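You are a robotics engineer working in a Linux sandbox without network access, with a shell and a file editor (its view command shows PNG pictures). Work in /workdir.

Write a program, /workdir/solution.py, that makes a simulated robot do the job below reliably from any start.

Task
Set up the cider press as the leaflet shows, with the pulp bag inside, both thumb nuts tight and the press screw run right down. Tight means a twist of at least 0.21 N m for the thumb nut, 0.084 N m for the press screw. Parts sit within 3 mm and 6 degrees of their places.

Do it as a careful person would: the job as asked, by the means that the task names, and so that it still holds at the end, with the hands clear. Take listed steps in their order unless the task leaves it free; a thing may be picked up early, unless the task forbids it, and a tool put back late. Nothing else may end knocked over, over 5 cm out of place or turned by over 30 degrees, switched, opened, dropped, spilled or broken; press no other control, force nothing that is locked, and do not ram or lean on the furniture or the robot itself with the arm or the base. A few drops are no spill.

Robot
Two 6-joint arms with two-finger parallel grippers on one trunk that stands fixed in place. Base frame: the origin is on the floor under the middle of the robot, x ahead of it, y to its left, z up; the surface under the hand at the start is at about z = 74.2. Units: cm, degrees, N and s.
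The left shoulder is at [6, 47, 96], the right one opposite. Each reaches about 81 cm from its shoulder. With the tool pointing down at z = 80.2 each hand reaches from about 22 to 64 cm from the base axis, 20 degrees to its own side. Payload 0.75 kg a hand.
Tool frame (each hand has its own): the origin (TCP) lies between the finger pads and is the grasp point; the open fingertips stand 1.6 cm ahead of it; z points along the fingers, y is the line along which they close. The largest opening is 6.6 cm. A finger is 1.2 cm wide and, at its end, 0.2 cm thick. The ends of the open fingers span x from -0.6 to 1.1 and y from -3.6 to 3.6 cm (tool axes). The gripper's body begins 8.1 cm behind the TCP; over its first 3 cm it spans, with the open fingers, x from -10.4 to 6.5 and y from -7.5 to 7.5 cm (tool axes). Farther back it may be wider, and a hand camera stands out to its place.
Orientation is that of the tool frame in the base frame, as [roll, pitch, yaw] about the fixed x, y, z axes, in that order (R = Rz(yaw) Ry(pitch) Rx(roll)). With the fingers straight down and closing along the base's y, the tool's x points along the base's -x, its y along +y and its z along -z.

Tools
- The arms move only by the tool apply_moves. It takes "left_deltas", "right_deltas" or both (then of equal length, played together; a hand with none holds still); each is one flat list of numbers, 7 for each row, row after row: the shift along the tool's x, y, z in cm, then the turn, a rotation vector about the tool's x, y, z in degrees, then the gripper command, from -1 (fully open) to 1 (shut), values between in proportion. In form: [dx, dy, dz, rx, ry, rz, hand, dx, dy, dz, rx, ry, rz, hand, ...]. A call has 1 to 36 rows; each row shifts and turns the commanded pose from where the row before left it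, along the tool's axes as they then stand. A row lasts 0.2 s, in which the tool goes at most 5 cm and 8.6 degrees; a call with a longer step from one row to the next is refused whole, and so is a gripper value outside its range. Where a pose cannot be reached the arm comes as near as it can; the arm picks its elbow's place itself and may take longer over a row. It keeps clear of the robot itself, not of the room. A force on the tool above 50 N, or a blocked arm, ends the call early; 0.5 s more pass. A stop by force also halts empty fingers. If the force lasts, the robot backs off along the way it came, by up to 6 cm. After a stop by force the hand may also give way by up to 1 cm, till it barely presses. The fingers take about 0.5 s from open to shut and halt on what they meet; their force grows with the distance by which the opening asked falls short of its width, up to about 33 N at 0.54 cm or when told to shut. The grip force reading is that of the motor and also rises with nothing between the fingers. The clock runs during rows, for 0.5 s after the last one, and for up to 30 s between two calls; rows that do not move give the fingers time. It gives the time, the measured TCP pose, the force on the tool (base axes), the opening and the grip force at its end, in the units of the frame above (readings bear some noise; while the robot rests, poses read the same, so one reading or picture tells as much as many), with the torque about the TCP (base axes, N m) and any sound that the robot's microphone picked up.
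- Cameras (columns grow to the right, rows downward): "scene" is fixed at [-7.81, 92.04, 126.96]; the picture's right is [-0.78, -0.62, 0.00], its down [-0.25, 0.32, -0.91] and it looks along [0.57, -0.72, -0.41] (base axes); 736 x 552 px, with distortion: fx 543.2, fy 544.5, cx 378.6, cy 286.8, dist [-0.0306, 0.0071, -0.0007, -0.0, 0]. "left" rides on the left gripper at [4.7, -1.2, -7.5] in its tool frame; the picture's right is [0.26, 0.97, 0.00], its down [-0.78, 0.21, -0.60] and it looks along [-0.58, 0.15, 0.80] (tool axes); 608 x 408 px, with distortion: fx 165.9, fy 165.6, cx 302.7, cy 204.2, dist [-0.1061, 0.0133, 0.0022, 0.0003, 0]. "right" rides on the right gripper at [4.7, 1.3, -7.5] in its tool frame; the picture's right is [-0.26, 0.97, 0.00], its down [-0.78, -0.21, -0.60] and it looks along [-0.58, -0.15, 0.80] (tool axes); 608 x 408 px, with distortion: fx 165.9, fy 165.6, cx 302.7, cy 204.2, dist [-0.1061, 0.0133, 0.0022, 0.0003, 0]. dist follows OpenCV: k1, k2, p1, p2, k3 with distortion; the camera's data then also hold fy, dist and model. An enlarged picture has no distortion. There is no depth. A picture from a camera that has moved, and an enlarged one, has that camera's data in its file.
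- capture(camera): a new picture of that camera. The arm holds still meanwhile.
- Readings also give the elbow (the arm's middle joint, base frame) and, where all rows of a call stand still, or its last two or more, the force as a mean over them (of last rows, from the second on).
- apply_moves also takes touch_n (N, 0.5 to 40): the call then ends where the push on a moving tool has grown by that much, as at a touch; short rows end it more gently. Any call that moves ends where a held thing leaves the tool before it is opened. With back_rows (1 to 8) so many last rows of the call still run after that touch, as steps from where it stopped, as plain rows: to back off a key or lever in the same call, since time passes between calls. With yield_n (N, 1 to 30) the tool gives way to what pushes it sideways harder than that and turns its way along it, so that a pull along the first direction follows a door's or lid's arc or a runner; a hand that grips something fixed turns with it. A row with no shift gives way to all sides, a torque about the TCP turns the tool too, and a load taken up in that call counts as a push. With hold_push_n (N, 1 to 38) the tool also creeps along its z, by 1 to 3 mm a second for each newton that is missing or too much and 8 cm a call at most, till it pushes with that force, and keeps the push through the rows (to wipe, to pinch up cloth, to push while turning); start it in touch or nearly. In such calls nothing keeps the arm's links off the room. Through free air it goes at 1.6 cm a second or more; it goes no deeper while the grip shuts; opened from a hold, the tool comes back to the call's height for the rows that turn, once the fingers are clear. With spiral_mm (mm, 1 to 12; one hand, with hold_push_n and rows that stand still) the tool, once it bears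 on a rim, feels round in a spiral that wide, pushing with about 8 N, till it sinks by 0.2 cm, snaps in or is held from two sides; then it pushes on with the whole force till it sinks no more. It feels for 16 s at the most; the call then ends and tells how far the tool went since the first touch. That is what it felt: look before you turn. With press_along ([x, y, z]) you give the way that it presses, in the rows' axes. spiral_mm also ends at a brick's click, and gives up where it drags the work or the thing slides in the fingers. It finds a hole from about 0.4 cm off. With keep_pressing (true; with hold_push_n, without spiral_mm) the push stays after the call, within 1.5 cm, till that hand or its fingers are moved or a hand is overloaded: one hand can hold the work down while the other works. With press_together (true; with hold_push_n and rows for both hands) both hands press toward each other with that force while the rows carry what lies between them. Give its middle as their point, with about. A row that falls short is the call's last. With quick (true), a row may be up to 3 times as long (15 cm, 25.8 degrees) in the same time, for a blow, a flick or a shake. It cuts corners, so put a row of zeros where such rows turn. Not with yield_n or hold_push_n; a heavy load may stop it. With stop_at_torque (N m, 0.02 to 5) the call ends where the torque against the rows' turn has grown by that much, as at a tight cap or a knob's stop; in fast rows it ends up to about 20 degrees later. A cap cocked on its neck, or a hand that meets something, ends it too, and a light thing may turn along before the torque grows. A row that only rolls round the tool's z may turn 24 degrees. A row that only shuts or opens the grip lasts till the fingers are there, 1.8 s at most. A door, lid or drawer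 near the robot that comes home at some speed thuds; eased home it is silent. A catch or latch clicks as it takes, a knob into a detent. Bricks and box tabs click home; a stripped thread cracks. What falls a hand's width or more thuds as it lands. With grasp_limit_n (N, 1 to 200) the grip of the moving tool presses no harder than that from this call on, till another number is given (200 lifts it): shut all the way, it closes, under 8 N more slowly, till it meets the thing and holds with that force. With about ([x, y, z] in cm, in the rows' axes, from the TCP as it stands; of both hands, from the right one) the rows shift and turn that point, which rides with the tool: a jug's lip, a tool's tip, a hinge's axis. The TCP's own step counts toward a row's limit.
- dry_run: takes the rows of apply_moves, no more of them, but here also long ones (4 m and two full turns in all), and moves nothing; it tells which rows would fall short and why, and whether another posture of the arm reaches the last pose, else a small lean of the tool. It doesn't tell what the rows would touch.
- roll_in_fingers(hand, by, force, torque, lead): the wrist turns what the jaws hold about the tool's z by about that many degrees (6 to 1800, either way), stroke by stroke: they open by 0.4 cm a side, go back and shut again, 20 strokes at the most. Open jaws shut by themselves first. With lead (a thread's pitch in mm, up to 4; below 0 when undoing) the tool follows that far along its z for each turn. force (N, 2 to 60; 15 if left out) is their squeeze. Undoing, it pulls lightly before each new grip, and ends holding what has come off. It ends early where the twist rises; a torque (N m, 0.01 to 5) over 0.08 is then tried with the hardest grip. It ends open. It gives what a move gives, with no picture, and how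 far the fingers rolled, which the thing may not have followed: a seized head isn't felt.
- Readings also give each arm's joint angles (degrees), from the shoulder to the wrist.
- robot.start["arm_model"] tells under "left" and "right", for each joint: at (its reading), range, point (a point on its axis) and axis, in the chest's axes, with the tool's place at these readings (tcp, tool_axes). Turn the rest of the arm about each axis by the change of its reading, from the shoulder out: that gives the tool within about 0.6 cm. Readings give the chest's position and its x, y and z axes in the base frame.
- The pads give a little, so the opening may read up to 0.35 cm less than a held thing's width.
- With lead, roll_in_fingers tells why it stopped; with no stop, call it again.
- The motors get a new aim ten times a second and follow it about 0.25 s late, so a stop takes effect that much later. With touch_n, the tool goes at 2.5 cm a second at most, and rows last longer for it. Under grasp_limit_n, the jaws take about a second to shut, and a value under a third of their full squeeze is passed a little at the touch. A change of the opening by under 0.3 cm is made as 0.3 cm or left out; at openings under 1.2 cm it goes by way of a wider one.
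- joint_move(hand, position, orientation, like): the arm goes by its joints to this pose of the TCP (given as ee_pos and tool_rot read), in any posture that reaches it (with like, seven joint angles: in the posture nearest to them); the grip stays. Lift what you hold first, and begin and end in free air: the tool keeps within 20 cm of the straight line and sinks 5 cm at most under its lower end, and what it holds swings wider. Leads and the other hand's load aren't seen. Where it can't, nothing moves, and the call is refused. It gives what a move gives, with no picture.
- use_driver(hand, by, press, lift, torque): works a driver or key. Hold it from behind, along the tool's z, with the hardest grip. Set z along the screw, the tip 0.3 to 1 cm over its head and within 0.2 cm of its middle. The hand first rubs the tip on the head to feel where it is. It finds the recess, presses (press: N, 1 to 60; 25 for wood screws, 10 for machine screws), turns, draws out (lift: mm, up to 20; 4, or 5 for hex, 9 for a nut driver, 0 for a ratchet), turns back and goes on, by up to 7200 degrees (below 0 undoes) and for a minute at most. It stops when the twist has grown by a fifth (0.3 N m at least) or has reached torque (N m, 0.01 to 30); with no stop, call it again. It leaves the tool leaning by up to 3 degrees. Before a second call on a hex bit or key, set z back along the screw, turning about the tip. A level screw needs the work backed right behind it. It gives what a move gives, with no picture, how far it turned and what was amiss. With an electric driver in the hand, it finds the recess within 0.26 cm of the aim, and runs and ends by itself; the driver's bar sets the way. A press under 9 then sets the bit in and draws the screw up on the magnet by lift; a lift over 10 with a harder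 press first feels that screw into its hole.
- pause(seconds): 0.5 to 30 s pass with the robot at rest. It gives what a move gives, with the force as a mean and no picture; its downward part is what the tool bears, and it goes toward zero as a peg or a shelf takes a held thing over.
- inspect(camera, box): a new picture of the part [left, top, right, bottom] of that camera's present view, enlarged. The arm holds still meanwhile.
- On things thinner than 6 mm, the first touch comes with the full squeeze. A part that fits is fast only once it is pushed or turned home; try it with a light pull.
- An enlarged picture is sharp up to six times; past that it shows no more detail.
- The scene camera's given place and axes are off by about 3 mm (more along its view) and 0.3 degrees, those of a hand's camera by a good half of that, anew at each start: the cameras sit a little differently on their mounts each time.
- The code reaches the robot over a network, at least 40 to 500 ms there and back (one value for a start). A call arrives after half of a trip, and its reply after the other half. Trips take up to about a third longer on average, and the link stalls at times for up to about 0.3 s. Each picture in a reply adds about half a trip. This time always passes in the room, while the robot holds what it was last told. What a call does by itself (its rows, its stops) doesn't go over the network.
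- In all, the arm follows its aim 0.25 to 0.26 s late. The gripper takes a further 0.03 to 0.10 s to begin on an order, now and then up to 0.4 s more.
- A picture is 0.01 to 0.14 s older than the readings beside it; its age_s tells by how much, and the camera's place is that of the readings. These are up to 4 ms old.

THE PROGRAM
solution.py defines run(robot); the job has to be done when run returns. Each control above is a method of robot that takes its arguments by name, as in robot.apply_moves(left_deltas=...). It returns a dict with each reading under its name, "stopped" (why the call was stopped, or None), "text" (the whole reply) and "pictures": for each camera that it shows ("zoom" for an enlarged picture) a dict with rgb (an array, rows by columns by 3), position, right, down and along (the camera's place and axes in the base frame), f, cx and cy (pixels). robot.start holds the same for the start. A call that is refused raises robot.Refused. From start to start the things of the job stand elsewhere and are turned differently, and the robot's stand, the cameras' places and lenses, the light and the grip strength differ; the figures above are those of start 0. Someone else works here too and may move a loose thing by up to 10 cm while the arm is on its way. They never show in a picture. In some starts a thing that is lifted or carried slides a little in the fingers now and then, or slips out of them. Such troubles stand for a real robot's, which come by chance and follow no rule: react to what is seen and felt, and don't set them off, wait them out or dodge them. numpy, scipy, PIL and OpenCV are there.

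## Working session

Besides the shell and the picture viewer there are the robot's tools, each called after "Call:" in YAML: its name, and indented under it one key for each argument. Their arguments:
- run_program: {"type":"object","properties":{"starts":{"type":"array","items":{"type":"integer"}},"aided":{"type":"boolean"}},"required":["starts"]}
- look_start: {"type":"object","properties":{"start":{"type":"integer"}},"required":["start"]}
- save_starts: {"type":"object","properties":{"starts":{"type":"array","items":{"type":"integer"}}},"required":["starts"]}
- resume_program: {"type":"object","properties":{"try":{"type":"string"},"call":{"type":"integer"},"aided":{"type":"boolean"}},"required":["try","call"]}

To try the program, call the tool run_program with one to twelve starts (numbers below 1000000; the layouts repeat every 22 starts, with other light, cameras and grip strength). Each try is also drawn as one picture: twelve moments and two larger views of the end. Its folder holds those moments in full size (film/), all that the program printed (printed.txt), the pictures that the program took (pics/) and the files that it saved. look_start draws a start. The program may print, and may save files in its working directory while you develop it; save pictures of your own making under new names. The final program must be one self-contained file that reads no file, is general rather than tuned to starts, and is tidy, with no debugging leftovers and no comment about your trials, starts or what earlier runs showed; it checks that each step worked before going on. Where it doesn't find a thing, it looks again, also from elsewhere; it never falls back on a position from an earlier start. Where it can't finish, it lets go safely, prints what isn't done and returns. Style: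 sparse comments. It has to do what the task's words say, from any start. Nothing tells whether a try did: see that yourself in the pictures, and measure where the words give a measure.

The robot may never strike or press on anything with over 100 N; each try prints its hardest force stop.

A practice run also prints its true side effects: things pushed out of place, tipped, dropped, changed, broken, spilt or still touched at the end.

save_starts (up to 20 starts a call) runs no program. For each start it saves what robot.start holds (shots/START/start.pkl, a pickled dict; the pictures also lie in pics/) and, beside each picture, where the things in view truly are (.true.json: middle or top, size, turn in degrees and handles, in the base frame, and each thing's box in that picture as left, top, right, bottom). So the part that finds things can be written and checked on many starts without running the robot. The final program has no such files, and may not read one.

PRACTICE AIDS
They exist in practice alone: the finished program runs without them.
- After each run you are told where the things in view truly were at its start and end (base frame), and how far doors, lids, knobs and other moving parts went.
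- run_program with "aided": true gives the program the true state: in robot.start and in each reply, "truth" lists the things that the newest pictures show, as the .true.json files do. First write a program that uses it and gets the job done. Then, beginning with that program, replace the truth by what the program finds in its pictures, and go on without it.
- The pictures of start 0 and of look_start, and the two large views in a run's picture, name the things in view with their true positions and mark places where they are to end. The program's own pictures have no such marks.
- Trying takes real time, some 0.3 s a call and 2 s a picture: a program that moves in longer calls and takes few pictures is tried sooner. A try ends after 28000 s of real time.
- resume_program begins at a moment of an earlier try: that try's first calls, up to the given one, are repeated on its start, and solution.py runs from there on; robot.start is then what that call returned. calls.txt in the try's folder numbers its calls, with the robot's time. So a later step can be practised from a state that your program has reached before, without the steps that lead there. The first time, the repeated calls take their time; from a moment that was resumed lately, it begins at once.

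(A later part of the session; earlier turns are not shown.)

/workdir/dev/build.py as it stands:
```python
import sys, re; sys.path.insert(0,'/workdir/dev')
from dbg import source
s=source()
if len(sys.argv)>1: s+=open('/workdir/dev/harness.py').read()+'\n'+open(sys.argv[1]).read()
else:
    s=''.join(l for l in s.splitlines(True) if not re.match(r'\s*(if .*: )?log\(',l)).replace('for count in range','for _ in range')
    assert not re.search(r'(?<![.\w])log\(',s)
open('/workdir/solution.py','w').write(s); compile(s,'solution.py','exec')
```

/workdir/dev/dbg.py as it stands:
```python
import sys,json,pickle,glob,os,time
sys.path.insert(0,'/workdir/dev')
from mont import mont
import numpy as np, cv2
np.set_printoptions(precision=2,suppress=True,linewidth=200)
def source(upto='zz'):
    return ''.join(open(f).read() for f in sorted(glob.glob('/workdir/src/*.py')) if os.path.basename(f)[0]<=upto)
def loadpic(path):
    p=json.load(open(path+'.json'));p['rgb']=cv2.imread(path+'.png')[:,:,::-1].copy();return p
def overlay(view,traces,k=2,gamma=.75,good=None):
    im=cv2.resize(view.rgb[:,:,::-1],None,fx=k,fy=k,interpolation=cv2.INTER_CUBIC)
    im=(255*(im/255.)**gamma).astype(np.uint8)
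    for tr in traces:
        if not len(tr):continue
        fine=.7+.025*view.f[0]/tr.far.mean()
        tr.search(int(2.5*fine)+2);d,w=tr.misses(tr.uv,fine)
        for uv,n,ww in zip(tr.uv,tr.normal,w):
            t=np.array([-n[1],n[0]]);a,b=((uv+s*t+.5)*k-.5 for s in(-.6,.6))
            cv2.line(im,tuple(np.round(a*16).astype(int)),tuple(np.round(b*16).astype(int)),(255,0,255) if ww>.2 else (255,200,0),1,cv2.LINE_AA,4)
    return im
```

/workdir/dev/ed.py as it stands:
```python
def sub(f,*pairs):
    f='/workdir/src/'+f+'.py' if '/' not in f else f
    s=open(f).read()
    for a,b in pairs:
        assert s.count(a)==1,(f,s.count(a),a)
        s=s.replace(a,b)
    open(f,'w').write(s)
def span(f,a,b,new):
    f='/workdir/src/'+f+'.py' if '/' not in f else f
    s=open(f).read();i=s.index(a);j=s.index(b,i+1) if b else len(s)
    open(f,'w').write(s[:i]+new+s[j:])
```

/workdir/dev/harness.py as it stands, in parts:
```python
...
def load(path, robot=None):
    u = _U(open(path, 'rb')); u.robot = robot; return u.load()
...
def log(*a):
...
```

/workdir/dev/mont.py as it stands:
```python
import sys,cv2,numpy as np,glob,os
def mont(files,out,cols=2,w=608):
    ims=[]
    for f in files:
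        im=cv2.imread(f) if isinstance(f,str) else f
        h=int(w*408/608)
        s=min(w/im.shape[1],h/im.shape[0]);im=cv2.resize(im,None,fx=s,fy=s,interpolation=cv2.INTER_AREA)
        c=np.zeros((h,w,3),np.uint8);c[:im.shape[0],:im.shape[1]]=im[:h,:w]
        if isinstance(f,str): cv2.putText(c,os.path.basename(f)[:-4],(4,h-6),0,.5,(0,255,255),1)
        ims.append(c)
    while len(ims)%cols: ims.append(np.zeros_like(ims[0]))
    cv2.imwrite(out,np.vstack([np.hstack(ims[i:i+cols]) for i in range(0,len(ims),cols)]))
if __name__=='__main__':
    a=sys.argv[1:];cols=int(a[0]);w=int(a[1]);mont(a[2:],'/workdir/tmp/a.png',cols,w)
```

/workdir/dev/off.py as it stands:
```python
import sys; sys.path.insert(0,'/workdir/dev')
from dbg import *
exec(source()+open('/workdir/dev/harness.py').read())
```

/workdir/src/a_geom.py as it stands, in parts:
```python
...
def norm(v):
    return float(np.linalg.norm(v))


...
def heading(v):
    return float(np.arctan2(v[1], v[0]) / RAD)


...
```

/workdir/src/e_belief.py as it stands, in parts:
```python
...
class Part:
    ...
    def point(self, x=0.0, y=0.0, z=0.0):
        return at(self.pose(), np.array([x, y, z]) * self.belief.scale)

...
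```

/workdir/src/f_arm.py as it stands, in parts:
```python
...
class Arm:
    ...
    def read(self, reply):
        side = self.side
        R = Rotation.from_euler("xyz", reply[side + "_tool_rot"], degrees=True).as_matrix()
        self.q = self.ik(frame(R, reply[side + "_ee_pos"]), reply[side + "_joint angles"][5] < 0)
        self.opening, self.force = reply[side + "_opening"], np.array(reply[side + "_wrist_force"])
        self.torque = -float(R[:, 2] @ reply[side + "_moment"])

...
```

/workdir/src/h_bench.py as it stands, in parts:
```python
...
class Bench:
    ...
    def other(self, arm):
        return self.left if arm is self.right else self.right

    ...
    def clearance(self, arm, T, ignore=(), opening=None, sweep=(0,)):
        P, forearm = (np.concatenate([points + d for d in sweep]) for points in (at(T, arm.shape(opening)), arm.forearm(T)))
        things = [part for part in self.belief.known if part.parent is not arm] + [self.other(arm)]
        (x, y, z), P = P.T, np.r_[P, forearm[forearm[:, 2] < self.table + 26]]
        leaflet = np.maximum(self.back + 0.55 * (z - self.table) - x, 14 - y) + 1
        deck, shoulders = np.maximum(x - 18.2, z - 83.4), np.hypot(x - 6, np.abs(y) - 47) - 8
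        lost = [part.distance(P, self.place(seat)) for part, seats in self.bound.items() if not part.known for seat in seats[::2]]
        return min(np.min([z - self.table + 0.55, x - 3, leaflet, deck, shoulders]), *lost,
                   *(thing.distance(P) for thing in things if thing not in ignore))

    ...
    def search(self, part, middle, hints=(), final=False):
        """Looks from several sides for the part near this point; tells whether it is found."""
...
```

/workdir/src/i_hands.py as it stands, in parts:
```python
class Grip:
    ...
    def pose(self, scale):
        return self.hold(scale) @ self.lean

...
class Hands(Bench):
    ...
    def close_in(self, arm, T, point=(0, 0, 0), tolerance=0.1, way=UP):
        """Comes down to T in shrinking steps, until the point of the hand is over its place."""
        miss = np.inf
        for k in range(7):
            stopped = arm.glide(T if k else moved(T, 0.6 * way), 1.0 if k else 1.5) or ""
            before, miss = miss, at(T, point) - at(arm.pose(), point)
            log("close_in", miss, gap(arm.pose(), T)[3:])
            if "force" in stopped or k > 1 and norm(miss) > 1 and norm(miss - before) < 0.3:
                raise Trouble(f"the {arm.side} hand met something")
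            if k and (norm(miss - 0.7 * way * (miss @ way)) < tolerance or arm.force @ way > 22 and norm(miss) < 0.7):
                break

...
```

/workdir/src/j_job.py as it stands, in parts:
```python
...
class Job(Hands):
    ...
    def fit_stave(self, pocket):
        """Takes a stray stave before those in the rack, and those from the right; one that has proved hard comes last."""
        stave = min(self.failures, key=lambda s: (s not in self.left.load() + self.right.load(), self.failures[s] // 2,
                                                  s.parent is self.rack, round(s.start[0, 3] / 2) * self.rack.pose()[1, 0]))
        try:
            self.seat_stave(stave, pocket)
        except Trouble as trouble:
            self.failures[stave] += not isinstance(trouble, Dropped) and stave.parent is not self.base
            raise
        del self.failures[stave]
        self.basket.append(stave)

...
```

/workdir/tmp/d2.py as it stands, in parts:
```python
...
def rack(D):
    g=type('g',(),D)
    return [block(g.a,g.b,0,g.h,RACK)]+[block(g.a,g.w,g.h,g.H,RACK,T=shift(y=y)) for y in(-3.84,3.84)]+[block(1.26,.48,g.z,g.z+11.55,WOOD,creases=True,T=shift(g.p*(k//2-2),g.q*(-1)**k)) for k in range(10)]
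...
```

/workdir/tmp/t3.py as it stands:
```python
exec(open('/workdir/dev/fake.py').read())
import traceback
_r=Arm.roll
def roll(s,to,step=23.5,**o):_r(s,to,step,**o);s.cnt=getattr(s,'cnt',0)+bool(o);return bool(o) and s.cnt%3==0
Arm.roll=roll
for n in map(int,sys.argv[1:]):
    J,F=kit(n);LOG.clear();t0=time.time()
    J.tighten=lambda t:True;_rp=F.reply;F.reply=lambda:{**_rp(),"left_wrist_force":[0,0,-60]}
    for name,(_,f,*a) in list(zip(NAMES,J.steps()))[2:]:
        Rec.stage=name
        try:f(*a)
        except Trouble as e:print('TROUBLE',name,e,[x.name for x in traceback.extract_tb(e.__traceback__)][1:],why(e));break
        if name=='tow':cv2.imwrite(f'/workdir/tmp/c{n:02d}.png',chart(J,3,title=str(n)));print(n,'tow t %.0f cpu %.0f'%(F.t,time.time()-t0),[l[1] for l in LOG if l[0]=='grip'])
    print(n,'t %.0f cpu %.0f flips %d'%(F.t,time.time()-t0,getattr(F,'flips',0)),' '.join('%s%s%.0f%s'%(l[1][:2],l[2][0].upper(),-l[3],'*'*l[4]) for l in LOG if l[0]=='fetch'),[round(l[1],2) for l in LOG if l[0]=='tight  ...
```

```bash
cd /workdir; sed -n 1566,1660p runs/048_start145/log.txt | grep -v "close_in" | sed -E 's/([0-9]\.[0-9]{2})[0-9]+/\1/g; s/ dq \[[^]]*\] qerr \[[^]]*\]//' | cut -c1-330; sed -n 110,150p src/h_bench.py
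```

```text
#907 t1574 mv r 4 [44.45  5.42 79.9 ] err [ 0.02 -0.01 -0.19] F [ 3.  6. -1.] 
#908 t1574   ob 386 r f551 screw 0.75 [-0.01  0.01  0.02 -0.04  0.12  0.02]
#909 t1576 mv r 4 [44.32  5.33 78.82] err [-0.1  -0.1   0.31] F [-1. -1.  1.] 
#910 t1578 mv r 4 [44.52  5.52 77.95] err [0.1  0.08 0.03] F [-2. -4.  2.] 
#911 t1579 mv r 2 [44.55  5.36 77.74] err [ 0.13 -0.07 -0.18] F [ 3.  5. -2.] 
#912 t1580 mv r 2 [44.33  5.24 77.58] err [-0.09 -0.2  -0.34] F [-0. -1. -1.] 
#913 t1581 mv r 2 [44.55  5.65 78.15] err [0.14 0.21 0.23] F [ 3.  6. -2.] 
#914 t1583 mv r 3 [44.29  5.22 77.64] err [-0.13 -0.21 -0.27] F [ 3.  6. -1.] 
#915 t1584 mv r 2 [44.37  5.62 78.07] err [-0.04  0.18  0.15] F [ 1.  2. -1.] 
#916 t1585 grip screw 0.86 0.85
#917 t1587 mv r 6 [42.81  4.76 78.12] err [-0.18 -0.83 -3.45] F [ 7. 13. -3.] 
#918 t1589 mv r 4 [42.39  4.53 78.54] err [-0.43 -0.23 -0.99] F [ 4.  6. -9.] 
#919 t1591 mv r 6 [40.39 -1.21 77.77] err [-0.33 -0.35 -1.76] F [ 8. 14. -7.] 
#920 t1593 mv r 6 [39.95 -0.41 79.93] err [-0.43 -0.6  -1.33] F [  5.  10. -11.] 
#921 t1597 mv l 15 [ 26.09  15.9  108.45] err [ 0.09 -0.1  -0.15] F [-2.  2. -2.] 
#922 t1598   ! apply_moves stopped in row 3 (right hand): the arm was blocked; the commanded pose is now the measured one
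#922 t1598 mv r 15 [39.61  0.04 80.72] err [  6.49   5.25 -26.97] F [ 0.  2. -4.] stopped in row 3 (right hand): the arm was blocked; the commanded pose is now the measured one
#922 t1598 MISHAP Trouble('the right arm was stopped') run_down:2527>fetch:2130>hand_over:1991>travel:1346 best 0.0; start [40. -0. 80.] rack 0.8/0.8 room 20 [ 62.  50.  64. -27.  61.  75.]; end [ 33.  -5. 108.] arm 5.1/5.1 room 32 [52. 21. 59. 13. 90. 42.]; mid [40. -0. 80.] rack 0.8/0.8 room 20 minroom 19
#923 t1602 mv l 15 [ 25.63  35.14 108.81] err [-0.37  0.14  0.23] F [ 1. -1.  1.] 
#924 t1605   ! apply_moves stopped in row 11 (right hand): the arm was blocked; the commanded pose is now the measured one
#924 t1605 mv r 22 [40.05 -5.18 82.35] err [ 14.05  29.82 -26.23] F [ 2.  3. -3.] stopped in row 11 (right hand): the arm was blocked; the commanded pose is now the measured one
#925 t1608 mv r 9 [38.18 -5.3  88.63] err [-1.11 -0.86 -2.53] F [ 1.  1. -6.] 
#926 t1611 mv r 14 [ 25.92 -35.24 108.72] err [-0.08 -0.24  0.13] F [ 2.  1. -3.] 
#927 t1611   ob 387 r f589 screw 0.68 [-0.14 -0.02 -0.1  -0.04  1.5   0.2 ]
#927 t1611 goal screw -1.79
#928 t1617 mv r 23 [ 29.39 -37.88  79.52] err [0.24 0.09 0.02] F [ 1. -0.  0.] 
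#929 t1617   ob 388 r f527 screw 0.47 [-0.01 -0.32  0.42 -1.12  0.11  0.26]
#930 t1617      follow_slide 0.67 
#930 t1617 slid screw 0.46 0.67 [ 1.54  0.05 -0.23  0.1  22.11  0.89]
#930 t1617 goal screw -0.63
#931 t1638 mv r 21 [ 44.51 -50.46  87.85] err [-0.72  0.09 -0.73] F [-0.  0. -3.] 
#933 t1645 mv r 25 [ 29.2  -37.26  79.07] err [-0.01  0.03 -0.08] F [-2.  1.  0.] 
#933 t1645 mv r 46 [ 29.2  -37.26  79.07] err [-0.01  0.03 -0.08] F [-2.  1.  0.] 
#934 t1645   ob 389 r f493 screw 0.48 [ 0.   -0.17  0.54  1.4  -0.45 -0.04]
#935 t1645      follow_slide 0.82 
#935 t1645 slid screw 0.48 0.82 [ 0.98 -0.07  0.73 -1.15 19.07  3.14]
#935 t1645 goal screw -1000
#935 t1645 MISHAP Trouble('the screw sits badly in the right hand') recover:2590>free_hands:2587>shift_part:2076>set_down:1910>lower:1868 
#936 t1667 mv r 19 [ 50.64 -41.34  93.25] err [-0.59 -0.04 -0.99] F [ 2. -2. -4.] 
#938 t1672 mv r 15 [ 25.84 -35.24 108.26] err [-0.16 -0.24 -0.33] F [ 0.  0. -6.] 
#938 t1672 mv r 34 [ 25.84 -35.24 108.26] err [-0.16 -0.24 -0.33] F [ 0.  0. -6.] 
#939 t1672   ob 390 r f497 screw 0.31 [0. 0. 0. 0. 0. 0.]
#940 t1672      follow_slide 0.76 
#940 t1672 slid screw 0.30 0.76 [ 1.18  0.1   0.19 -1.34 13.14 22.58]
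#940 t1672 goal screw -1000
#940 t1672 MISHAP Trouble('the screw sits badly in the right hand') recover:2590>free_hands:2587>shift_part:2076>set_down:1910>lower:1868 
#941 t1672   ob 391 r f385 screw 0.68 [ 0.04  0.02  0.02  0.31  0.12 -0.23]
#941 t1672 goal screw -0.17
#942 t1693 mv r 19 [ 55.6  -21.94  81.41] err [0.01 0.6  0.15] F [-4. -2.  4.] 
#943 t1693   ob 392 r f397 screw 0.20 [0. 0. 0. 0. 0. 0.]
#944 t1693      follow_slide 0.78 
#944 t1693 slid screw 0.19 0.78 [ -1.93  -0.07  -0.2   -0.84 -25.87   2.61]
#944 t1693 goal screw -45.40
#944 t1693 MISHAP Trouble('the screw sits badly in the right hand') recover:2590>free_hands:2587>shift_part:2076>set_down:1910>lower:1868 
#945 t1712 mv r 18 [ 26.09 -34.91 108.72] err [0.09 0.09 0.13] F [ 3.  1. -3.] 
#946 t1712   ob 393 r f506 screw 0.71 [ 0.37 -0.01  0.25  0.49 -2.54 -0.13]
#946 t1712 goal screw -2.34
#947 t1718   ! apply_moves stopped in row 25 (right hand): the held thing left the tool; the commanded pose is now the measured one
#947 t1718 MISHAP Dropped('the screw slipped from the right hand') recover:2590>free_hands:2587>shift_part:2076>set_down:1910>lower:1869>hover:1860>travel:1345>_follow:2699>follow:889>call:844 
#949 t1725 mv r 25 [ 25.79 -35.15 108.59] err [-0.21 -0.15  0.  ] F [2. 1. 2.] 
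#950 t1728 mv l 12 [ 47.18  33.72 109.71] err [ 0.33 -0.33 -0.81] F [-3.  1. -2.] 
#951 t1728   ob 394 l f262 base 0.80 [-0.    0.02  0.03 -0.07 -0.04  0.17] TE[ 0.36 -0.23 -0.15] tilt 0/0
#952 t1731 mv r 7 [ 34.66 -34.48 101.3 ] err [ 0.01  0.18 -0.17] F [1. 1. 1.] 
#954 t1735 mv r 14 [ 38.42 -43.4   99.13] err [ 0.23 -0.13 -0.04] F [-0. -0.  2.] 
#956 t1740 mv r 23 [ 28.05 -26.4  100.  ] err [-0.02  0.07  0.15] F [ 1.  1. -0.] 
#957 t1740 guesses [0.38, 0.37, 0.24, -0.01]
#957 t1740 trial screw [ 34.97 -32.72  77.69] [ 0.13 -0.98  0.13] [[0.28, 0.62, 0.34, 0.28], [0.04, 0.58, 0.32, 0.41]]
#957 t1740      trial 
#957 t1740 score 1.19 -0.21
#957 t1740 trial screw [ 35.64 -30.92  76.09] [-0.03  1.    0.03] [[0.83, 0.84, 0.63, 0.85], [0.51, 0.59, 0.46, 0.51]]
#957 t1740      trial 
#957 t1740 score 1.99 0.37
#957 t1740 trial screw [ 35.64 -30.94  76.13] [-0.03  1.    0.03] [[0.81, 0.82, 0.64, 0.83], [0.5, 0.59, 0.46, 0.51]]
#957 t1740      trial 
#957 t1740 score 1.97 0.37
#957 t1740 trial screw [ 35.66 -30.91  76.06] [-0.43  0.9   0.02] [[0.77, 0.65, 0.53, 0.77], [0.53, 0.52, 0.52, 0.53]]
#957 t1740      trial 
#957 t1740 score 1.66 0.21
#957 t1740 trial screw [ 35.75 -30.95  75.63] [-0.03  1.    0.08] [[0.81, 0.87, 0.76, 0.82], [0.54, 0.6, 0.44, 0.52]]
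#957 t1740      trial 
#957 t1740 score 2.10 0.41
#957 t1740 trial screw [ 35.75 -30.95  75.63] [-0.03  1.    0.08] [[0.81, 0.87, 0.76, 0.82], [0.54, 0.6, 0.44, 0.52]]
#957 t1740      trial 
#957 t1740 score 2.10 0.41
#957 t1740 trial screw [ 35.39 -31.01  76.05] [-0.19  0.98  0.05] [[0.59, 0.66, 0.47, 0.57], [0.56, 0.56, 0.54, 0.56]]
#957 t1740      trial 

    def travel(self, arm, T, like=None):
        """Goes to T by the lowest way that keeps clear of everything."""
        ends = [(E, self.clearance(arm, E), self.way_up(arm, E)) for E in (arm.pose(), T)]
        best = (-0.85, None)
        for cost, path in self.routes(arm, ends, arm.joints_for(T, like)) if ends[1][1] > 0 else ():
            rooms = [arm.room(q, wrist=-90) for q in path]
            worst = min(0, min(rooms) - min(0.4, rooms[0], rooms[-1]))
            for pose in map(arm.pose, path[1:]):
                if worst - cost <= best[0]:
                    break
                wanted = min(3.0, *(0.8 * clear - 0.2 + norm((pose - E)[:3, 3] * [0.35, 0.35, 0.1]) for E, clear, _ in ends))
                worst = min(worst, (self.clearance(arm, pose) - wanted) / max(wanted, 0.5))
            best = max(best, (worst - cost, path), key=lambda choice: choice[0])
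            if worst >= 0 and best[1] is path or cost >= 0.3 > -best[0]:
                break
        if best[1] is None:
            raise Trouble(f"no clear way for the {arm.side} arm")
        if best[0] < -0.3: log("tight way", best[0])
        if arm.follow(best[1][1:]):
            raise Trouble(f"the {arm.side} arm was stopped")

    def park(self, arm, aside=35):
        T = downward([26, aside * np.sign(arm.shoulder[1]), self.table + 34], 0, -90 * (aside < 35))
        if arm.off(T) > 3:
            self.travel(arm, T)

    def calibrate(self):
        """Finds the base and learns each arm's errors from a round of looks at it."""
        belief, base = self.belief, self.base
        self.park(self.right)
        for arm, side in ((self.left, 1), (self.right, -1)):
            self.travel(arm, downward([36, 3 + 6 * side, 106], 28, -12 * side))
            if not base.known:
                self.find_base(arm)
            spread, views = belief.P.copy(), []
            for distance, tilt, swerve, roll in ((42, 30, 0, 0), (36, 28, 0, 25), (34, 30, 30, 65), (34, 30, -30, 10),
                                                 (32, 20, -20, -50), (32, 15, 0, -95), (34, 42, 15, -20)):
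                self.travel(arm, arm.lookout(base.point(z=5), distance, tilt, swerve * side, roll * side))
                views.append((arm.picture(at(base.pose(), circle(11, 8, 4)), 12), arm.q))
                belief.best_fit(arm, views[-1][0], [base], arm.offsets, about(8 * (len(views) < 3), 4))
```

```bash
cd /workdir; grep "MISHAP\| pick \|fetch\|push " runs/048_start139/log.txt | sed -E 's/([0-9]\.[0-9]{2})[0-9]+/\1/g' | awk -F'[# ]' '$2>370 && $2<735' | cut -c1-170; awk '/^#570 /,/^#592 /' runs/048_start139/log.txt | grep -v "close_in \[" | sed -E 's/([0-9]\.[0-9]{2})[0-9]+/\1/g; s/ dq \[[^]]*\] qerr \[[^]]*\]//' | cut -c1-230
```

```text
#376 t647 fetch stave right -0.47 False
#377 t650 pick right stave [0.   0.   5.05] tilt 61.80 cant 0.0 cost -3.52 -0.47
#389 t670 MISHAP Dropped('the stave slipped from the right hand') fit_stave:2428>seat_stave:2421>mount:2411>fetch:2130>hand_over:1991>travel:1345>_follow:2699>follow:889>
#403 t701 fetch stave right -11.84 True
#403 t701 pick right stave [0.98 0.   0.88] tilt 37.71 cant 15.96 cost 1.13 -3.73
#403 t701 MISHAP Trouble('no clear way for the right arm') fit_stave:2428>seat_stave:2421>mount:2411>fetch:2143>shift_part:2075>pick:1761>travel:1343 best -0.8; start [ 3
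#406 t723 fetch stave right -11.83 True
#406 t723 pick left stave [-0.89  0.    0.57] tilt 47.53 cant 15.54 cost 1.07 -3.44
#433 t775 fetch stave left -2.01 False
#433 t775 pick left stave [ 0.    0.   11.25] tilt 14.94 cant 0.0 cost 0.6 -2.01
#457 t817 fetch stave right -2.03 False
#458 t821 pick right stave [0.   0.   5.05] tilt 61.93 cant 0.0 cost -3.52 -2.03
#462 t828 MISHAP Trouble('the rack is not where it was') fit_stave:2428>seat_stave:2421>mount:2411>fetch:2146>pick:1762>sight:1736 
#473 t856 fetch stave right -0.41 False
#474 t862 pick right stave [0.   0.   5.05] tilt 61.59 cant 0.0 cost -3.52 -0.41
#480 t872 MISHAP Trouble('the stave is not where it was') fit_stave:2428>seat_stave:2421>mount:2411>fetch:2146>pick:1762>sight:1736 
#486 t888 fetch stave right -0.50 False
#487 t890 pick right stave [0.   0.   5.05] tilt 61.61 cant 0.0 cost -3.52 -0.50
#528 t957 fetch stave right -0.59 False
#529 t962 pick right stave [0.   0.   5.05] tilt 61.73 cant 0.0 cost -3.52 -0.59
#569 t1033 fetch stave right -0.50 False
#570 t1039 pick right stave [0.   0.   5.05] tilt 61.61 cant 0.0 cost -3.52 -0.50
#587 t1070 MISHAP Trouble('the right hand met something') fit_stave:2428>seat_stave:2421>mount:2411>fetch:2146>pick:1765>close_in:1709 
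#593 t1087 fetch stave right -0.55 False
#594 t1090 pick right stave [0.   0.   5.05] tilt 61.80 cant 0.0 cost -2.02 -0.55
#600 t1101 MISHAP Trouble('the stave is not where it was') fit_stave:2428>seat_stave:2421>mount:2411>fetch:2146>pick:1762>sight:1736 
#606 t1117 fetch stave right -1.43 False
#607 t1120 pick right stave [0.   0.   5.05] tilt 61.72 cant 0.0 cost -2.02 -1.43
#609 t1125 MISHAP Trouble('the rack is not where it was') fit_stave:2428>seat_stave:2421>mount:2411>fetch:2146>pick:1762>sight:1736 
#628 t1169 fetch stave right -1.51 False
#629 t1176 pick right stave [0.   0.   5.05] tilt 62.21 cant 0.0 cost -2.02 -1.51
#636 t1190 MISHAP Trouble('the right hand met something') fit_stave:2428>seat_stave:2421>mount:2411>fetch:2146>pick:1763>close_in:1709 
#649 t1221 fetch stave right -1.82 False
#650 t1233 pick right stave [0.   0.   5.05] tilt 62.39 cant 0.0 cost -0.52 -1.82
#570 t1039 mv l 23 [ 26.05  16.13 107.98] err [0.04 0.13 0.08] F [ 1.  0. -1.] 
#570 t1039 pick right stave [0.   0.   5.05] tilt 61.61 cant 0.0 cost -3.52 -0.50
#571 t1043 mv r 17 [ 54.85 -33.5  106.18] err [-0.22 -0.04 -0.19] F [3. 1. 0.] 
#573 t1049 mv r 20 [ 30.42 -25.92  88.98] err [-0.3  -0.16 -0.18] F [0. 0. 2.] 
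#573 t1049 mv r 37 [ 30.42 -25.92  88.98] err [-0.3  -0.16 -0.18] F [0. 0. 2.] 
#574 t1049   ob 308 r f286 stave 0.87 [-0.02 -0.52 -0.05  0.08 -0.41  1.25] TE[-0.13 -0.05  0.08] tilt 0/0 rack 0.83 [ 0.24 -0.41  0.01 -0.23  0.04  1.31]
#575 t1051 mv r 8 [ 30.81 -26.18  81.89] err [ 0.15  0.07 -0.25] F [-1.  0.  1.] 
#576 t1051   ob 309 r f305 stave 0.87 [ 0.01 -0.11  0.03 -0.11  0.14  0.15] TE[-0.1  -0.15  0.1 ] tilt 0/1 rack 0.86 [ 0.12 -0.06  0.03 -0.    0.02  0.59]
#577 t1053 mv r 4 [ 31.46 -24.63  81.63] err [ 0.82 -0.21  0.51] F [-2. -4. 12.] 
#578 t1055 mv r 5 [ 31.55 -24.2   81.54] err [ 0.92 -0.31  0.69] F [ 2. -7. 18.] 
#579 t1057 mv r 5 [ 31.24 -24.17  81.5 ] err [ 0.61 -0.28  0.66] F [-1. -9. 26.] 
#580 t1059 mv r 5 [ 31.26 -23.78  81.47] err [0.64 0.11 0.63] F [-4. -9. 32.] 
#581 t1060 mv r 5 [ 31.21 -23.78  81.47] err [0.59 0.11 0.63] F [ 2. -8. 36.] 
#582 t1062   ! apply_moves stopped in row 4 (right hand): the arm was blocked (hand on something outside); the commanded pose is now the measured one
#582 t1062 mv r 5 [ 31.19 -23.78  81.51] err [0.57 0.11 0.67] F [1. 1. 0.] stopped in row 4 (right hand): the arm was blocked (hand on something outside); the commanded pose is now the measured one
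#583 t1064 mv r 5 [ 31.18 -23.85  81.38] err [0.55 0.04 0.54] F [-0. -2. 19.] 
#584 t1064   ob 310 r f243 stave 0.47 [ 0.05  0.44  0.29  0.35 -0.02 -0.08] TE[-0.18 -1.41  0.26] tilt 0/1 rack 0.63 [-0.    0.42  0.22  0.35 -0.13 -0.27]
#585 t1066 mv r 5 [ 32.33 -22.79  81.36] err [ 1.7  -0.66  1.1 ] F [-2. -8. 28.] 
#586 t1068 mv r 6 [ 32.17 -22.21  81.32] err [ 1.55 -0.6   1.35] F [  0. -13.  43.] 
#587 t1070   ! apply_moves stopped in row 6 (right hand): the force on the tool passed its limit at 50 N (the readings are from after the stop); the commanded pose is now the measured one
#587 t1070 mv r 6 [ 32.07 -21.94  81.33] err [ 1.46 -0.34  1.36] F [ 1. -0. -1.] stopped in row 6 (right hand): the force on the tool passed its limit at 50 N (the readings are from after the stop); the commanded pose is now the m
#587 t1070 MISHAP Trouble('the right hand met something') fit_stave:2428>seat_stave:2421>mount:2411>fetch:2146>pick:1765>close_in:1709 
#588 t1073 mv l 15 [ 25.76  34.95 107.82] err [-0.24 -0.05 -0.16] F [ 1. -1.  1.] 
#589 t1078 mv r 20 [ 46.35 -33.01 102.91] err [-0.09 -0.41 -0.33] F [ 1. -0. -1.] 
#591 t1083 mv r 15 [ 25.89 -35.01 107.67] err [-0.15 -0.03 -0.26] F [ 1.  0. -1.] 
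#591 t1083 mv r 35 [ 25.89 -35.01 107.67] err [-0.15 -0.03 -0.26] F [ 1.  0. -1.] 
#592 t1087 mv l 13 [ 32.79  12.8  108.28] err [ 0.32 -0.05 -0.74] F [-2.  2. -1.] 
```

```bash
cd /workdir; sed -n 150,362p src/h_bench.py
```

```text
                belief.best_fit(arm, views[-1][0], [base], arm.offsets, about(8 * (len(views) < 3), 4))
            belief.P, shares = spread, []
            for view, arm.q in views:
                belief.fade(arm.flex, 0.4, arm.FLEX)
                shares.append(belief.observe(arm, view, [base])[base])
            if np.median(shares) < 0.6:
                raise Trouble("the base does not show clearly")
            self.park(arm)

    def find_base(self, arm):
        for _ in range(3):
            sight = Sight(arm, arm.picture())
            score, T = sight.candidates(self.base, BENCH, 1)[0]
            if score > 0.7:
                self.base.put(None, T, [3, 3, 0.01, 0.05, 0.05, 6])
                if self.belief.best_fit(arm, sight.view, [self.base], self.base.slot, range(0, 180, 12))[self.base] > 0.6:
                    return
            self.base.known = False
            self.travel(arm, moved(arm.pose(), [0, 14 if arm.pose()[1, 3] < 12 else -26, 0]))
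        raise Trouble("the base is not to be seen")

    def survey(self):
        """Wide pictures of the whole table, each time from other places."""
        sights, jog = [], 4 * bool(self.surveys) * bearing(130 * self.surveys)
        self.surveys += 1
        for arm, side in ((self.right, -1), (self.left, 1)):
            self.park(self.other(arm))
            for x, y, tilt in ((32, 10, 8), (50, 16, 38), (52, 36, 38), (31, 40, 6)):
                self.travel(arm, arm.within(downward(jog + [x, y * side, self.table + 31], tilt)))
                sights.append(Sight(arm, arm.picture()))
        return sights

    def scout(self, point):
        """The arm that is to look at this point, with the other one out of its way."""
        arm = self.left if point[1] > -6 else self.right
        if self.other(arm).pose()[1, 3] * np.sign(arm.shoulder[1]) > -28:
            self.park(self.other(arm))
        return arm

    def viewpoint(self, arm, part):
        middle = part.body().mean(0)
        size = np.linalg.norm(part.body() - middle, axis=1).max()
        poses = [arm.lookout(middle, 17 + 1.2 * size + back, tilt, swerve)
                 for back in (0, 6, 12) for tilt, swerve in ((12, 0), (22, 50), (22, -50))]
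        seen = [np.mean(first_hit(self.belief.placed(arm)[:-2], at(T, arm.lens[:3, 3]), part.body() - at(T, arm.lens[:3, 3]))[2]
                        == self.belief.known.index(part)) for T in poses]
        merits = [self.merit(arm, T) + 4 * share - 0.1 * k for k, (T, share) in enumerate(zip(poses, seen))]
        return poses[int(np.argmax(merits))]

    def confirm(self, arm, part, T):
        """Looks closely at where the part seems to lie, and keeps it there if it does."""
        belief = self.belief
        self.lay(part, T)
        viewpoint, part.known = self.viewpoint(arm, part), False
        if self.merit(arm, viewpoint) < -8:
            return False
        self.travel(arm, viewpoint)
        x, P, part.known = belief.x.copy(), belief.P.copy(), True
        view = arm.picture(part.body(), 16)
        turns = about(90, 6) if part is self.base else about(8 * (part.period > 0), 4)
        share = belief.best_fit(arm, view, [part], part.slot, turns)[part]
        view.T = arm.camera()
        groups = [[part], self.aboard(part) * (part is self.rack)]
        likeness = min(Sight(arm, view).likeness(arm, parts) for parts in groups if parts)
        log("confirm", part.name, part.point(), share, likeness)
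        if share < 0.45 or share + 2 * min(likeness, 0.25) < 1 or self.mistaken(part):
            belief.x, belief.P, part.known = x, P, False
        return part.known

    def mistaken(self, part):
        """Whether the part has been put where another of its kind is."""
        return any(other.name == part.name and other is not part and norm((other.body() - part.body()).mean(0)) < 0.9
                   for other in self.belief.known)

    def lay(self, part, T):
        """Takes the part to lie at T on the table."""
        if part is self.screw or not part.resting(T):
            part.put(None, T, ANYHOW)
        else:
            part.put(None, T, ON_TABLE * [1, 1, 1, 1, 1, part.period > 0 or abs(T[2, 2]) < 0.9])

    def pick_out(self, part, sights):
        """Tries the likeliest places for the part in the sights."""
        found = sorted((c for sight in sights for c in sight.candidates(part, BENCH)), key=lambda c: -c[0])
        tried = []
        for score, T in found:
            on_table = self.top[cells(T[:3, 3] + circle(np.ptp(part.points[:, 0]) / 2 + 4, 24))].mean() > 0.4
            if score > 0.6 and on_table and len(tried) < 7 and all(norm(T[:3, 3] - p) > 2.5 for p in tried):
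                tried.append(T[:3, 3])
                log("candidate", part.name, score)
                if self.confirm(self.scout(T[:3, 3]), part, T):
                    return True
        return False

    def trial(self, arm, part, T, sights):
        """Fits the part to all the sights from T on; gives the shares of its edges and colours that agree."""
        belief, q, results = self.belief, arm.q, []
        self.lay(part, T)
        for sight in sights + sights[:1]:
            arm.q = sight.q
            belief.fade(arm.flex, 0.5, arm.FLEX)
            share = belief.observe(arm, sight.view, [part], 0.35)[part]
            results.append((share, sight.likeness(arm, [part, *self.aboard(part)])))
        arm.q = q
        log("trial", part.name, part.body().mean(0), part.pose()[2, :3], np.round(results, 2).T.tolist())
        return np.mean(sorted(results[1:])[-3:], 0)

    def identify(self, arm, part, sights, middle, hints=()):
        """Puts the part at the pose near this point that agrees best with the sights, if any does."""
        belief, zone = self.belief, middle[:2] + [[-20, -20], [20, 20]]
        haze = part not in (self.base, self.rack) and Silhouettes(part, sights)
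        poses = [moved(T, -self.table * UP) for T in hints]
        if haze:
            poses += haze.guesses(self.top, zone, middle[2] - self.table + 17, 0.5)
        if part not in self.staves:
            poses += [sight.candidates(part, zone, 1)[0][1] for sight in sights]
        x, P = belief.x, belief.P
        best = (-np.inf, x, P, part.parent, part.start, False)
        for k, T in enumerate(poses):
            belief.x, belief.P = x.copy(), P.copy()
            share, likeness = self.trial(arm, part, T, sights)
            fill, hinted = haze and haze.score(part.local()), k < len(hints)
            erect = part.pose()[2, 2]
            score = 2 * share + 0.5 * likeness + 0.5 * max(fill, 0) + 0.15 * hinted + 0.25 * (erect > 0.9)
            log("score", score, fill)
            plain = share > 0.8 or share > 0.45 and likeness > 0.25 and (hinted or fill >= 0)
            if plain and score > best[0] and not (part.heavy and erect < -0.3 or self.mistaken(part)):
                best = (score, belief.x, belief.P, None, part.start, True)
        _, belief.x, belief.P, part.parent, part.start, part.known = best
        log("search", part.name, best[0], part.body().mean(0), part.pose()[2, :3])

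    def search(self, part, middle, hints=(), final=False):
        """Looks from several sides for the part near this point; tells whether it is found."""
        arm, sights = self.scout(middle), []
        if not arm.load():
            arm.grip = -1.0
        for tilt, swerve in ((8, 0), (32, 75), (38, 0), (32, -75)):
            poses = [arm.lookout(middle, distance, tilt, swerve, -0.6 * swerve) for distance in (32, 38, 44)]
            T = next((T for T in poses if self.clearance(arm, T) > 3 and arm.spare(T) > 3), None)
            if T is not None:
                self.travel(arm, T)
                sights.append(Sight(arm, arm.picture(middle + circle(16, 8))))
        if sights:
            self.identify(arm, part, sights, middle, hints)
        if part.known and not final and norm(flat(part.body().mean(0) - middle)) > 9:
            part.known = False
            return self.search(part, part.body().mean(0), [part.pose()], True)
        return part.known

    def hunt(self, part, sights):
        """Looks for the part wherever these sights of the whole table suggest; tells whether it is found."""
        if part not in self.staves and self.pick_out(part, sights):
            return True
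        tried = []
        for T in Silhouettes(part, sights).guesses(self.top, BENCH, 9, 0.7) if part not in (self.base, self.rack) else ():
            middle = flat(part.body(T).mean(0)) + (self.table + 2) * UP
            if len(tried) < 3 and all(norm(middle - p) > 8 for p in tried):
                tried.append(middle)
                if self.search(part, middle):
                    return True
        return False

    def find_again(self, part, hints=()):
        """Looks for a part that is not where it was: around that place and on top of the press, then all over the table."""
        hints = [part.pose(), *hints, *map(self.place, self.bound.get(part, ()))]
        places, top = [flat(part.body().mean(0)) + (self.table + 2) * UP], self.base.point(z=POST_TOP)
        if norm(flat(places[0] - top)) < 20 and part is not self.base:
            places.insert(int(part.parent is not self.base or part.point()[2] < self.table + 10), top)
        if not (any(self.search(part, place, hints) for place in places) or self.hunt(part, self.survey())):
            raise Trouble(f"the {part.name} is not to be found")
        if part is self.base and not self.confirm(self.scout(part.point()), part, standing(part.pose())):
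            raise Trouble("the base does not show clearly")

    def find_kit(self):
        sights = self.survey()
        self.top = np.uint8(cv2.blur(np.float32(sum(sight.table_votes(CHART + self.table * UP) for sight in sights)), (3, 3)) > 0)
        for stave, slot in zip(self.staves, SLOTS):
            stave.put(self.rack, stave.sized(slot), [0.08, 0.08, 0.05, 1.0, 1.0, 1.5])
        for part in (self.beam, self.plate, self.rack, self.bag, self.hoop, *self.nuts, self.screw, self.holder):
            if not part.known and self.hunt(part, sights):
                for sight in sights:
                    sight.cover([(p.solids, p.pose(), self.scale) for p in (part, *self.aboard(part))])
            if not part.known and part is not self.holder:
                raise Trouble(f"the {part.name} is not to be found")
        self.chart_table(self.top)
        self.park(self.right)

    def chart_table(self, light):
        """Charts the free table: light, within straight edges about the kit, and short of the leaflet behind it."""
        def edge(way, swing, farthest):
            along, span = CHART @ bearing(way + 90), kit @ bearing(way + 90)
            gain = (light - 0.6) * (along > span.min()) * (along < span.max())
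            lines = [(way + a, (kit @ bearing(way + a)).max() + d) for a in about(swing, 1) for d in range(farthest)]
            way, far = max(lines, key=lambda line: gain[CHART @ bearing(line[0]) < line[1]].sum())
            light[CHART @ bearing(way) >= far] = 0
            return way

        kit = np.concatenate([part.body() for part in self.belief.known])
        outline = cv2.convexHull(np.int32(np.transpose(cells(kit)[::-1])))
        cv2.fillConvexPoly(light, outline, 1)
        front = edge(180, 12, 9)
        for side in (-90, 90):
            edge(front + side, 0, 26)
        self.back = max(part.body()[:, 0].max() for part in (self.hoop, self.bag, self.plate)) + 2
        light[int(self.back):, 84:] = 0
        pieces = cv2.connectedComponents(cv2.morphologyEx(cv2.fillConvexPoly(light, outline, 1), cv2.MORPH_OPEN, np.ones((7, 7))))[1]
        self.top = cv2.fillConvexPoly(np.uint8(pieces == pieces[cells(self.base.point())]), outline, 1)

    def inland(self):
        """A chart of how far it is to the edge of the free table."""
        return cv2.distanceTransform(self.top, cv2.DIST_L2, 5)
```

```bash
cd /workdir; ls runs/048_start139/ob | grep -E "^0?(57[0-9]|58[0-9]|63[0-9])_.*jpg"; python3 dev/mont.py 2 700 runs/048_start139/ob/*574_*.jpg runs/048_start139/ob/*576_*.jpg runs/048_start139/ob/*584_*.jpg $(ls runs/048_start139/ob/*63[0-9]_*.jpg | head -1)
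```

```text
0574_308.jpg
0576_309.jpg
0584_310.jpg
0631_317.jpg
0633_318.jpg
```

View /workdir/tmp/a.png

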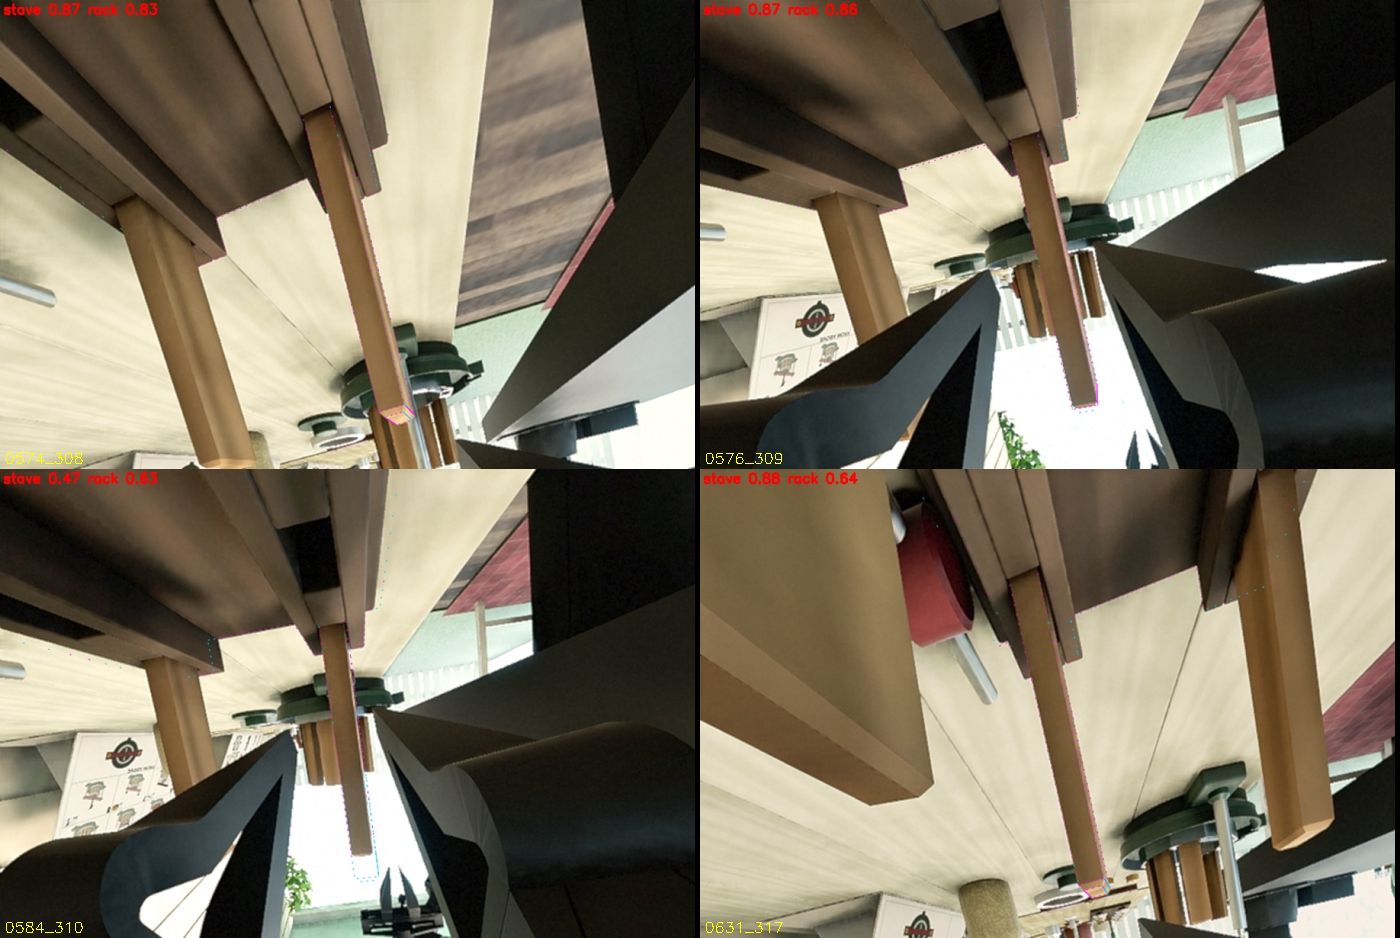

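```bash
cd /workdir; awk '/^#458 /,/^#492 /' runs/048_start139/log.txt | grep -v "close_in \[\| mv \|      trial" | sed -E 's/([0-9]\.[0-9]{2})[0-9]+/\1/g; s/ dq \[[^]]*\] qerr \[[^]]*\]//' | cut -c1-200 | head -70; cat > tmp/p6.py <<'E'
import sys,re,glob,time; sys.path.insert(0,'/workdir/dev')
from off import *
for s in ('s3','s4','s5','s6','s7'):
    J=load(glob.glob('runs/048_start139/cp_*_%s.pkl'%s)[0])
    print(s,np.round(J.rack.point(),1),round(heading(J.rack.pose()[:3,0])),[(J.staves.index(p),p.known,getattr(p.parent,'name',None),np.round(p.point(),1).tolist()) for p in J.failures])
E
python3 tmp/p6.py
```

```text
#458 t821 pick right stave [0.   0.   5.05] tilt 61.93 cant 0.0 cost -3.52 -2.03
#460 t826   ob 254 r f287 stave 0.47 [ 0.15  1.05  0.18 -0.54 -2.05 -1.46] TE[-1.28  0.59  0.14] tilt 4/2 rack 0.71 [ 0.26  0.89  0.1  -0.1  -0.24  1.75]
#462 t828   ob 255 r f305 stave 0.38 [0. 0. 0. 0. 0. 0.] TE[-1.28  0.59  0.14] tilt 4/2 rack 0.41 [0. 0. 0. 0. 0. 0.]
#462 t828 MISHAP Trouble('the rack is not where it was') fit_stave:2428>seat_stave:2421>mount:2411>fetch:2146>pick:1762>sight:1736 
#466 t842   ob 256 l f309 base 0.83 [-0.04  0.02 -0.   -0.01 -0.01 -0.13] TE[ 0.09 -0.05 -0.02] tilt 0/0
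#473 t856 trial rack [ 34.59 -32.14  75.07] [0.   0.01 1.  ] [[0.94, 0.86, 0.87, 0.95], [0.6, 0.52, 0.63, 0.6]]
#473 t856 score 2.47 False
#473 t856 trial rack [ 34.62 -32.21  75.12] [0. 0. 1.] [[0.95, 0.87, 0.84, 0.95], [0.61, 0.53, 0.65, 0.61]]
#473 t856 score 2.32 False
#473 t856 trial rack [ 34.62 -32.23  75.12] [0. 0. 1.] [[0.95, 0.87, 0.84, 0.95], [0.61, 0.52, 0.65, 0.6]]
#473 t856 score 2.31 False
#473 t856 trial rack [ 34.6  -32.2   75.12] [0. 0. 1.] [[0.96, 0.87, 0.84, 0.95], [0.61, 0.52, 0.65, 0.6]]
#473 t856 score 2.31 False
#473 t856 search rack 2.47 [ 34.59 -32.14  75.07] [0.   0.01 1.  ]
#473 t856 found rack 
#473 t856 fetch stave right -0.41 False
#474 t862 pick right stave [0.   0.   5.05] tilt 61.59 cant 0.0 cost -3.52 -0.41
#478 t870   ob 257 r f285 stave 0.46 [ 0.21 -0.03  0.2  -0.56  0.85  1.19] TE[-0.72  0.16  0.06] tilt 7/1 rack 0.79 [ 0.17 -0.08  0.21 -0.36  0.36  0.92]
#480 t872   ob 258 r f303 stave 0.39 [-0.19  0.63  0.01  0.05 -0.09 -0.36] TE[-0.93  0.81  0.08] tilt 7/1 rack 0.59 [-0.19  0.66  0.01 -0.21 -0.15 -0.37]
#480 t872 MISHAP Trouble('the stave is not where it was') fit_stave:2428>seat_stave:2421>mount:2411>fetch:2146>pick:1762>sight:1736 
#486 t888   ob 259 l f310 base 0.82 [ 0.01 -0.01 -0.   -0.   -0.    0.03] TE[ 0.07 -0.01 -0.  ] tilt 0/0
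#486 t888 fetch stave right -0.50 False
#487 t890 pick right stave [0.   0.   5.05] tilt 61.61 cant 0.0 cost -3.52 -0.50
#491 t900   ob 260 r f287 stave 0.91 [ 0.06 -0.85 -0.02  0.05 -0.6   0.28] TE[-0.13 -0.15  0.07] tilt 0/1 rack 0.96 [ 0.18 -0.83 -0.    0.05 -0.07  0.59]
s3 [ 33.9 -32.1  73.9] 88 [(4, True, 'rack', [30.2, -31.9, 74.8]), (5, True, 'rack', [37.6, -32.2, 74.8]), (6, True, 'rack', [30.3, -26.7, 74.8]), (7, True, 'rack', [37.8, -26.9, 74.8]), (8, True, 'rack', [30.5, -21.5, 74.8]), (9, True, 'rack', [37.9, -21.7, 74.8])]
s4 [ 34.  -32.6  73.9] 89 [(5, True, 'rack', [37.7, -32.6, 74.8]), (6, True, 'rack', [30.4, -27.2, 74.9]), (7, True, 'rack', [37.8, -27.4, 74.8]), (8, True, 'rack', [30.5, -22.0, 74.9]), (9, True, 'rack', [37.9, -22.2, 74.8])]
s5 [ 34.8 -32.4  73.9] 93 [(5, False, 'rack', [38.4, -32.3, 74.9]), (7, True, 'rack', [38.3, -27.0, 74.8]), (8, True, 'rack', [30.6, -22.1, 74.9]), (9, True, 'rack', [38.0, -21.8, 74.8])]
s6 [ 34.4 -31.8  74. ] 91 [(5, False, 'rack', [38.1, -31.8, 75.0]), (8, True, 'rack', [30.6, -21.4, 74.9]), (9, True, 'rack', [38.0, -21.3, 74.8])]
s7 [ 43.5 -33.7  73.9] 96 [(8, False, 'rack', [38.6, -23.7, 74.9]), (9, True, 'rack', [45.9, -22.9, 74.8])]
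```

```bash
cd /workdir; cat > tmp/e4.py <<'E'
import sys; sys.path.insert(0,'dev')
from ed import *
sub('h_bench',("""        things = [part for part in self.belief.known if part.parent is not arm] + [self.other(arm)]
""","""        things = [part for part in self.belief.known if part.parent is not arm] + [self.other(arm)]
        things += [stave for stave in self.staves if self.rack.known and stave.parent is self.rack and not stave.known]
"""))
sub('j_job',("""        stave = min(self.failures, key=lambda s: (s not in self.left.load() + self.right.load(), self.failures[s] // 2,
                                                  s.parent is self.rack, round(s.start[0, 3] / 2) * self.rack.pose()[1, 0]))
""","""        held, sense = self.left.load() + self.right.load(), self.rack.pose()[1, 0]
        stave = min(self.failures, key=lambda s: (s not in held, self.failures[s] // (2 if s.known else 4),
                                                  s.parent is self.rack, round(s.start[0, 3] / 2) * sense))
"""))
sub('i_hands',("""            if "force" in stopped or k > 1 and norm(miss) > 1 and norm(miss - before) < 0.3:
""","""            if "force" in stopped or k > 1 and norm(miss) > (0.75 if norm(arm.force) > 26 else 1) and norm(miss - before) < 0.3:
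"""))
E
python3 tmp/e4.py; python3 - <<'E'
import re,glob,numpy as np
# how often would the new close_in rule have fired?
for f in sorted(glob.glob('/workdir/runs/04[678]_*/log.txt')):
    L=open(f).read().split('\n'); F=None; out=[]
    for l in L:
        m=re.search(r' mv .* F \[([^]]*)\]',l)
        if m: F=np.array(m.group(1).split(),float)
        m=re.match(r'#(\d+) .* close_in \[([^]]*)\]',l)
        if m:
            d=np.linalg.norm(np.array(m.group(2).split(),float))
            if np.linalg.norm(F)>26 and d>0.75: out.append((m.group(1),round(d,2),round(np.linalg.norm(F))))
    if out: print(f[-22:-8],out[:6])
E
grep -n "known" src/e_belief.py | head -20; cat dev/m_r.py dev/m_b.py
```

```text
s/048_start139 [('579', np.float64(0.94), 28), ('580', np.float64(0.9), 33), ('581', np.float64(0.87), 37), ('585', np.float64(2.55), 29), ('586', np.float64(2.2), 45), ('636', np.float64(1.82), 34)]
3:# ---------------------------------------------------------------- what is known
19:    known = property(lambda self: [part for part in self.parts if part.known and getattr(part.parent, "known", True)])
35:        return ([(part.solids, part.pose(), self.scale) for part in self.known]
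41:        traces = {part: Trace(view, placed, self.known.index(part)) for part in parts}
146:        self.parent, self.start, self.known = None, np.eye(4), False
150:        self.parent, self.start, self.known = parent, T, True
TRIES=6
N=int(os.getcwd().split('start')[-1].split('_')[0]) if 'start' in os.getcwd() else -1
TRIES=8
```

```bash
cd /workdir; export OMP_NUM_THREADS=1 OPENBLAS_NUM_THREADS=1; (timeout 500 python3 tmp/t3.py 138 2>&1 | tail -8 | cut -c1-200) ; python3 dev/build.py dev/m_b.py; cp -r src bak/src_049
```

```text
  File "/workdir/tmp/t3.py", line 11, in <module>
    try:f(*a)
        ~^^^^
  File "<string>", line 2442, in fit_stave
  File "<string>", line 2434, in seat_stave
  File "<string>", line 2431, in mount
  File "<string>", line 2405, in settle
AttributeError: 'Job' object has no attribute 'settled'. Did you mean: 'settle'?
```

```bash
cd /workdir; export OMP_NUM_THREADS=1 OPENBLAS_NUM_THREADS=1; echo "Job.settled = set()" >> dev/harness.py; (timeout 500 python3 tmp/t3.py 138 2>&1 | tail -8 | cut -c1-300) ; python3 dev/build.py dev/m_b.py
```

```text
138 tow t 102 cpu 5 ['nut', 'nut']
138 t 1350 cpu 37 flips 2 stR0 stR0 stR0 stR0 stR0 stR1 stR0 stR1 stR0 stR1 hoL1 baL0 plL1 beL2 nuL1 nuL2 scR18* scR2 []
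```

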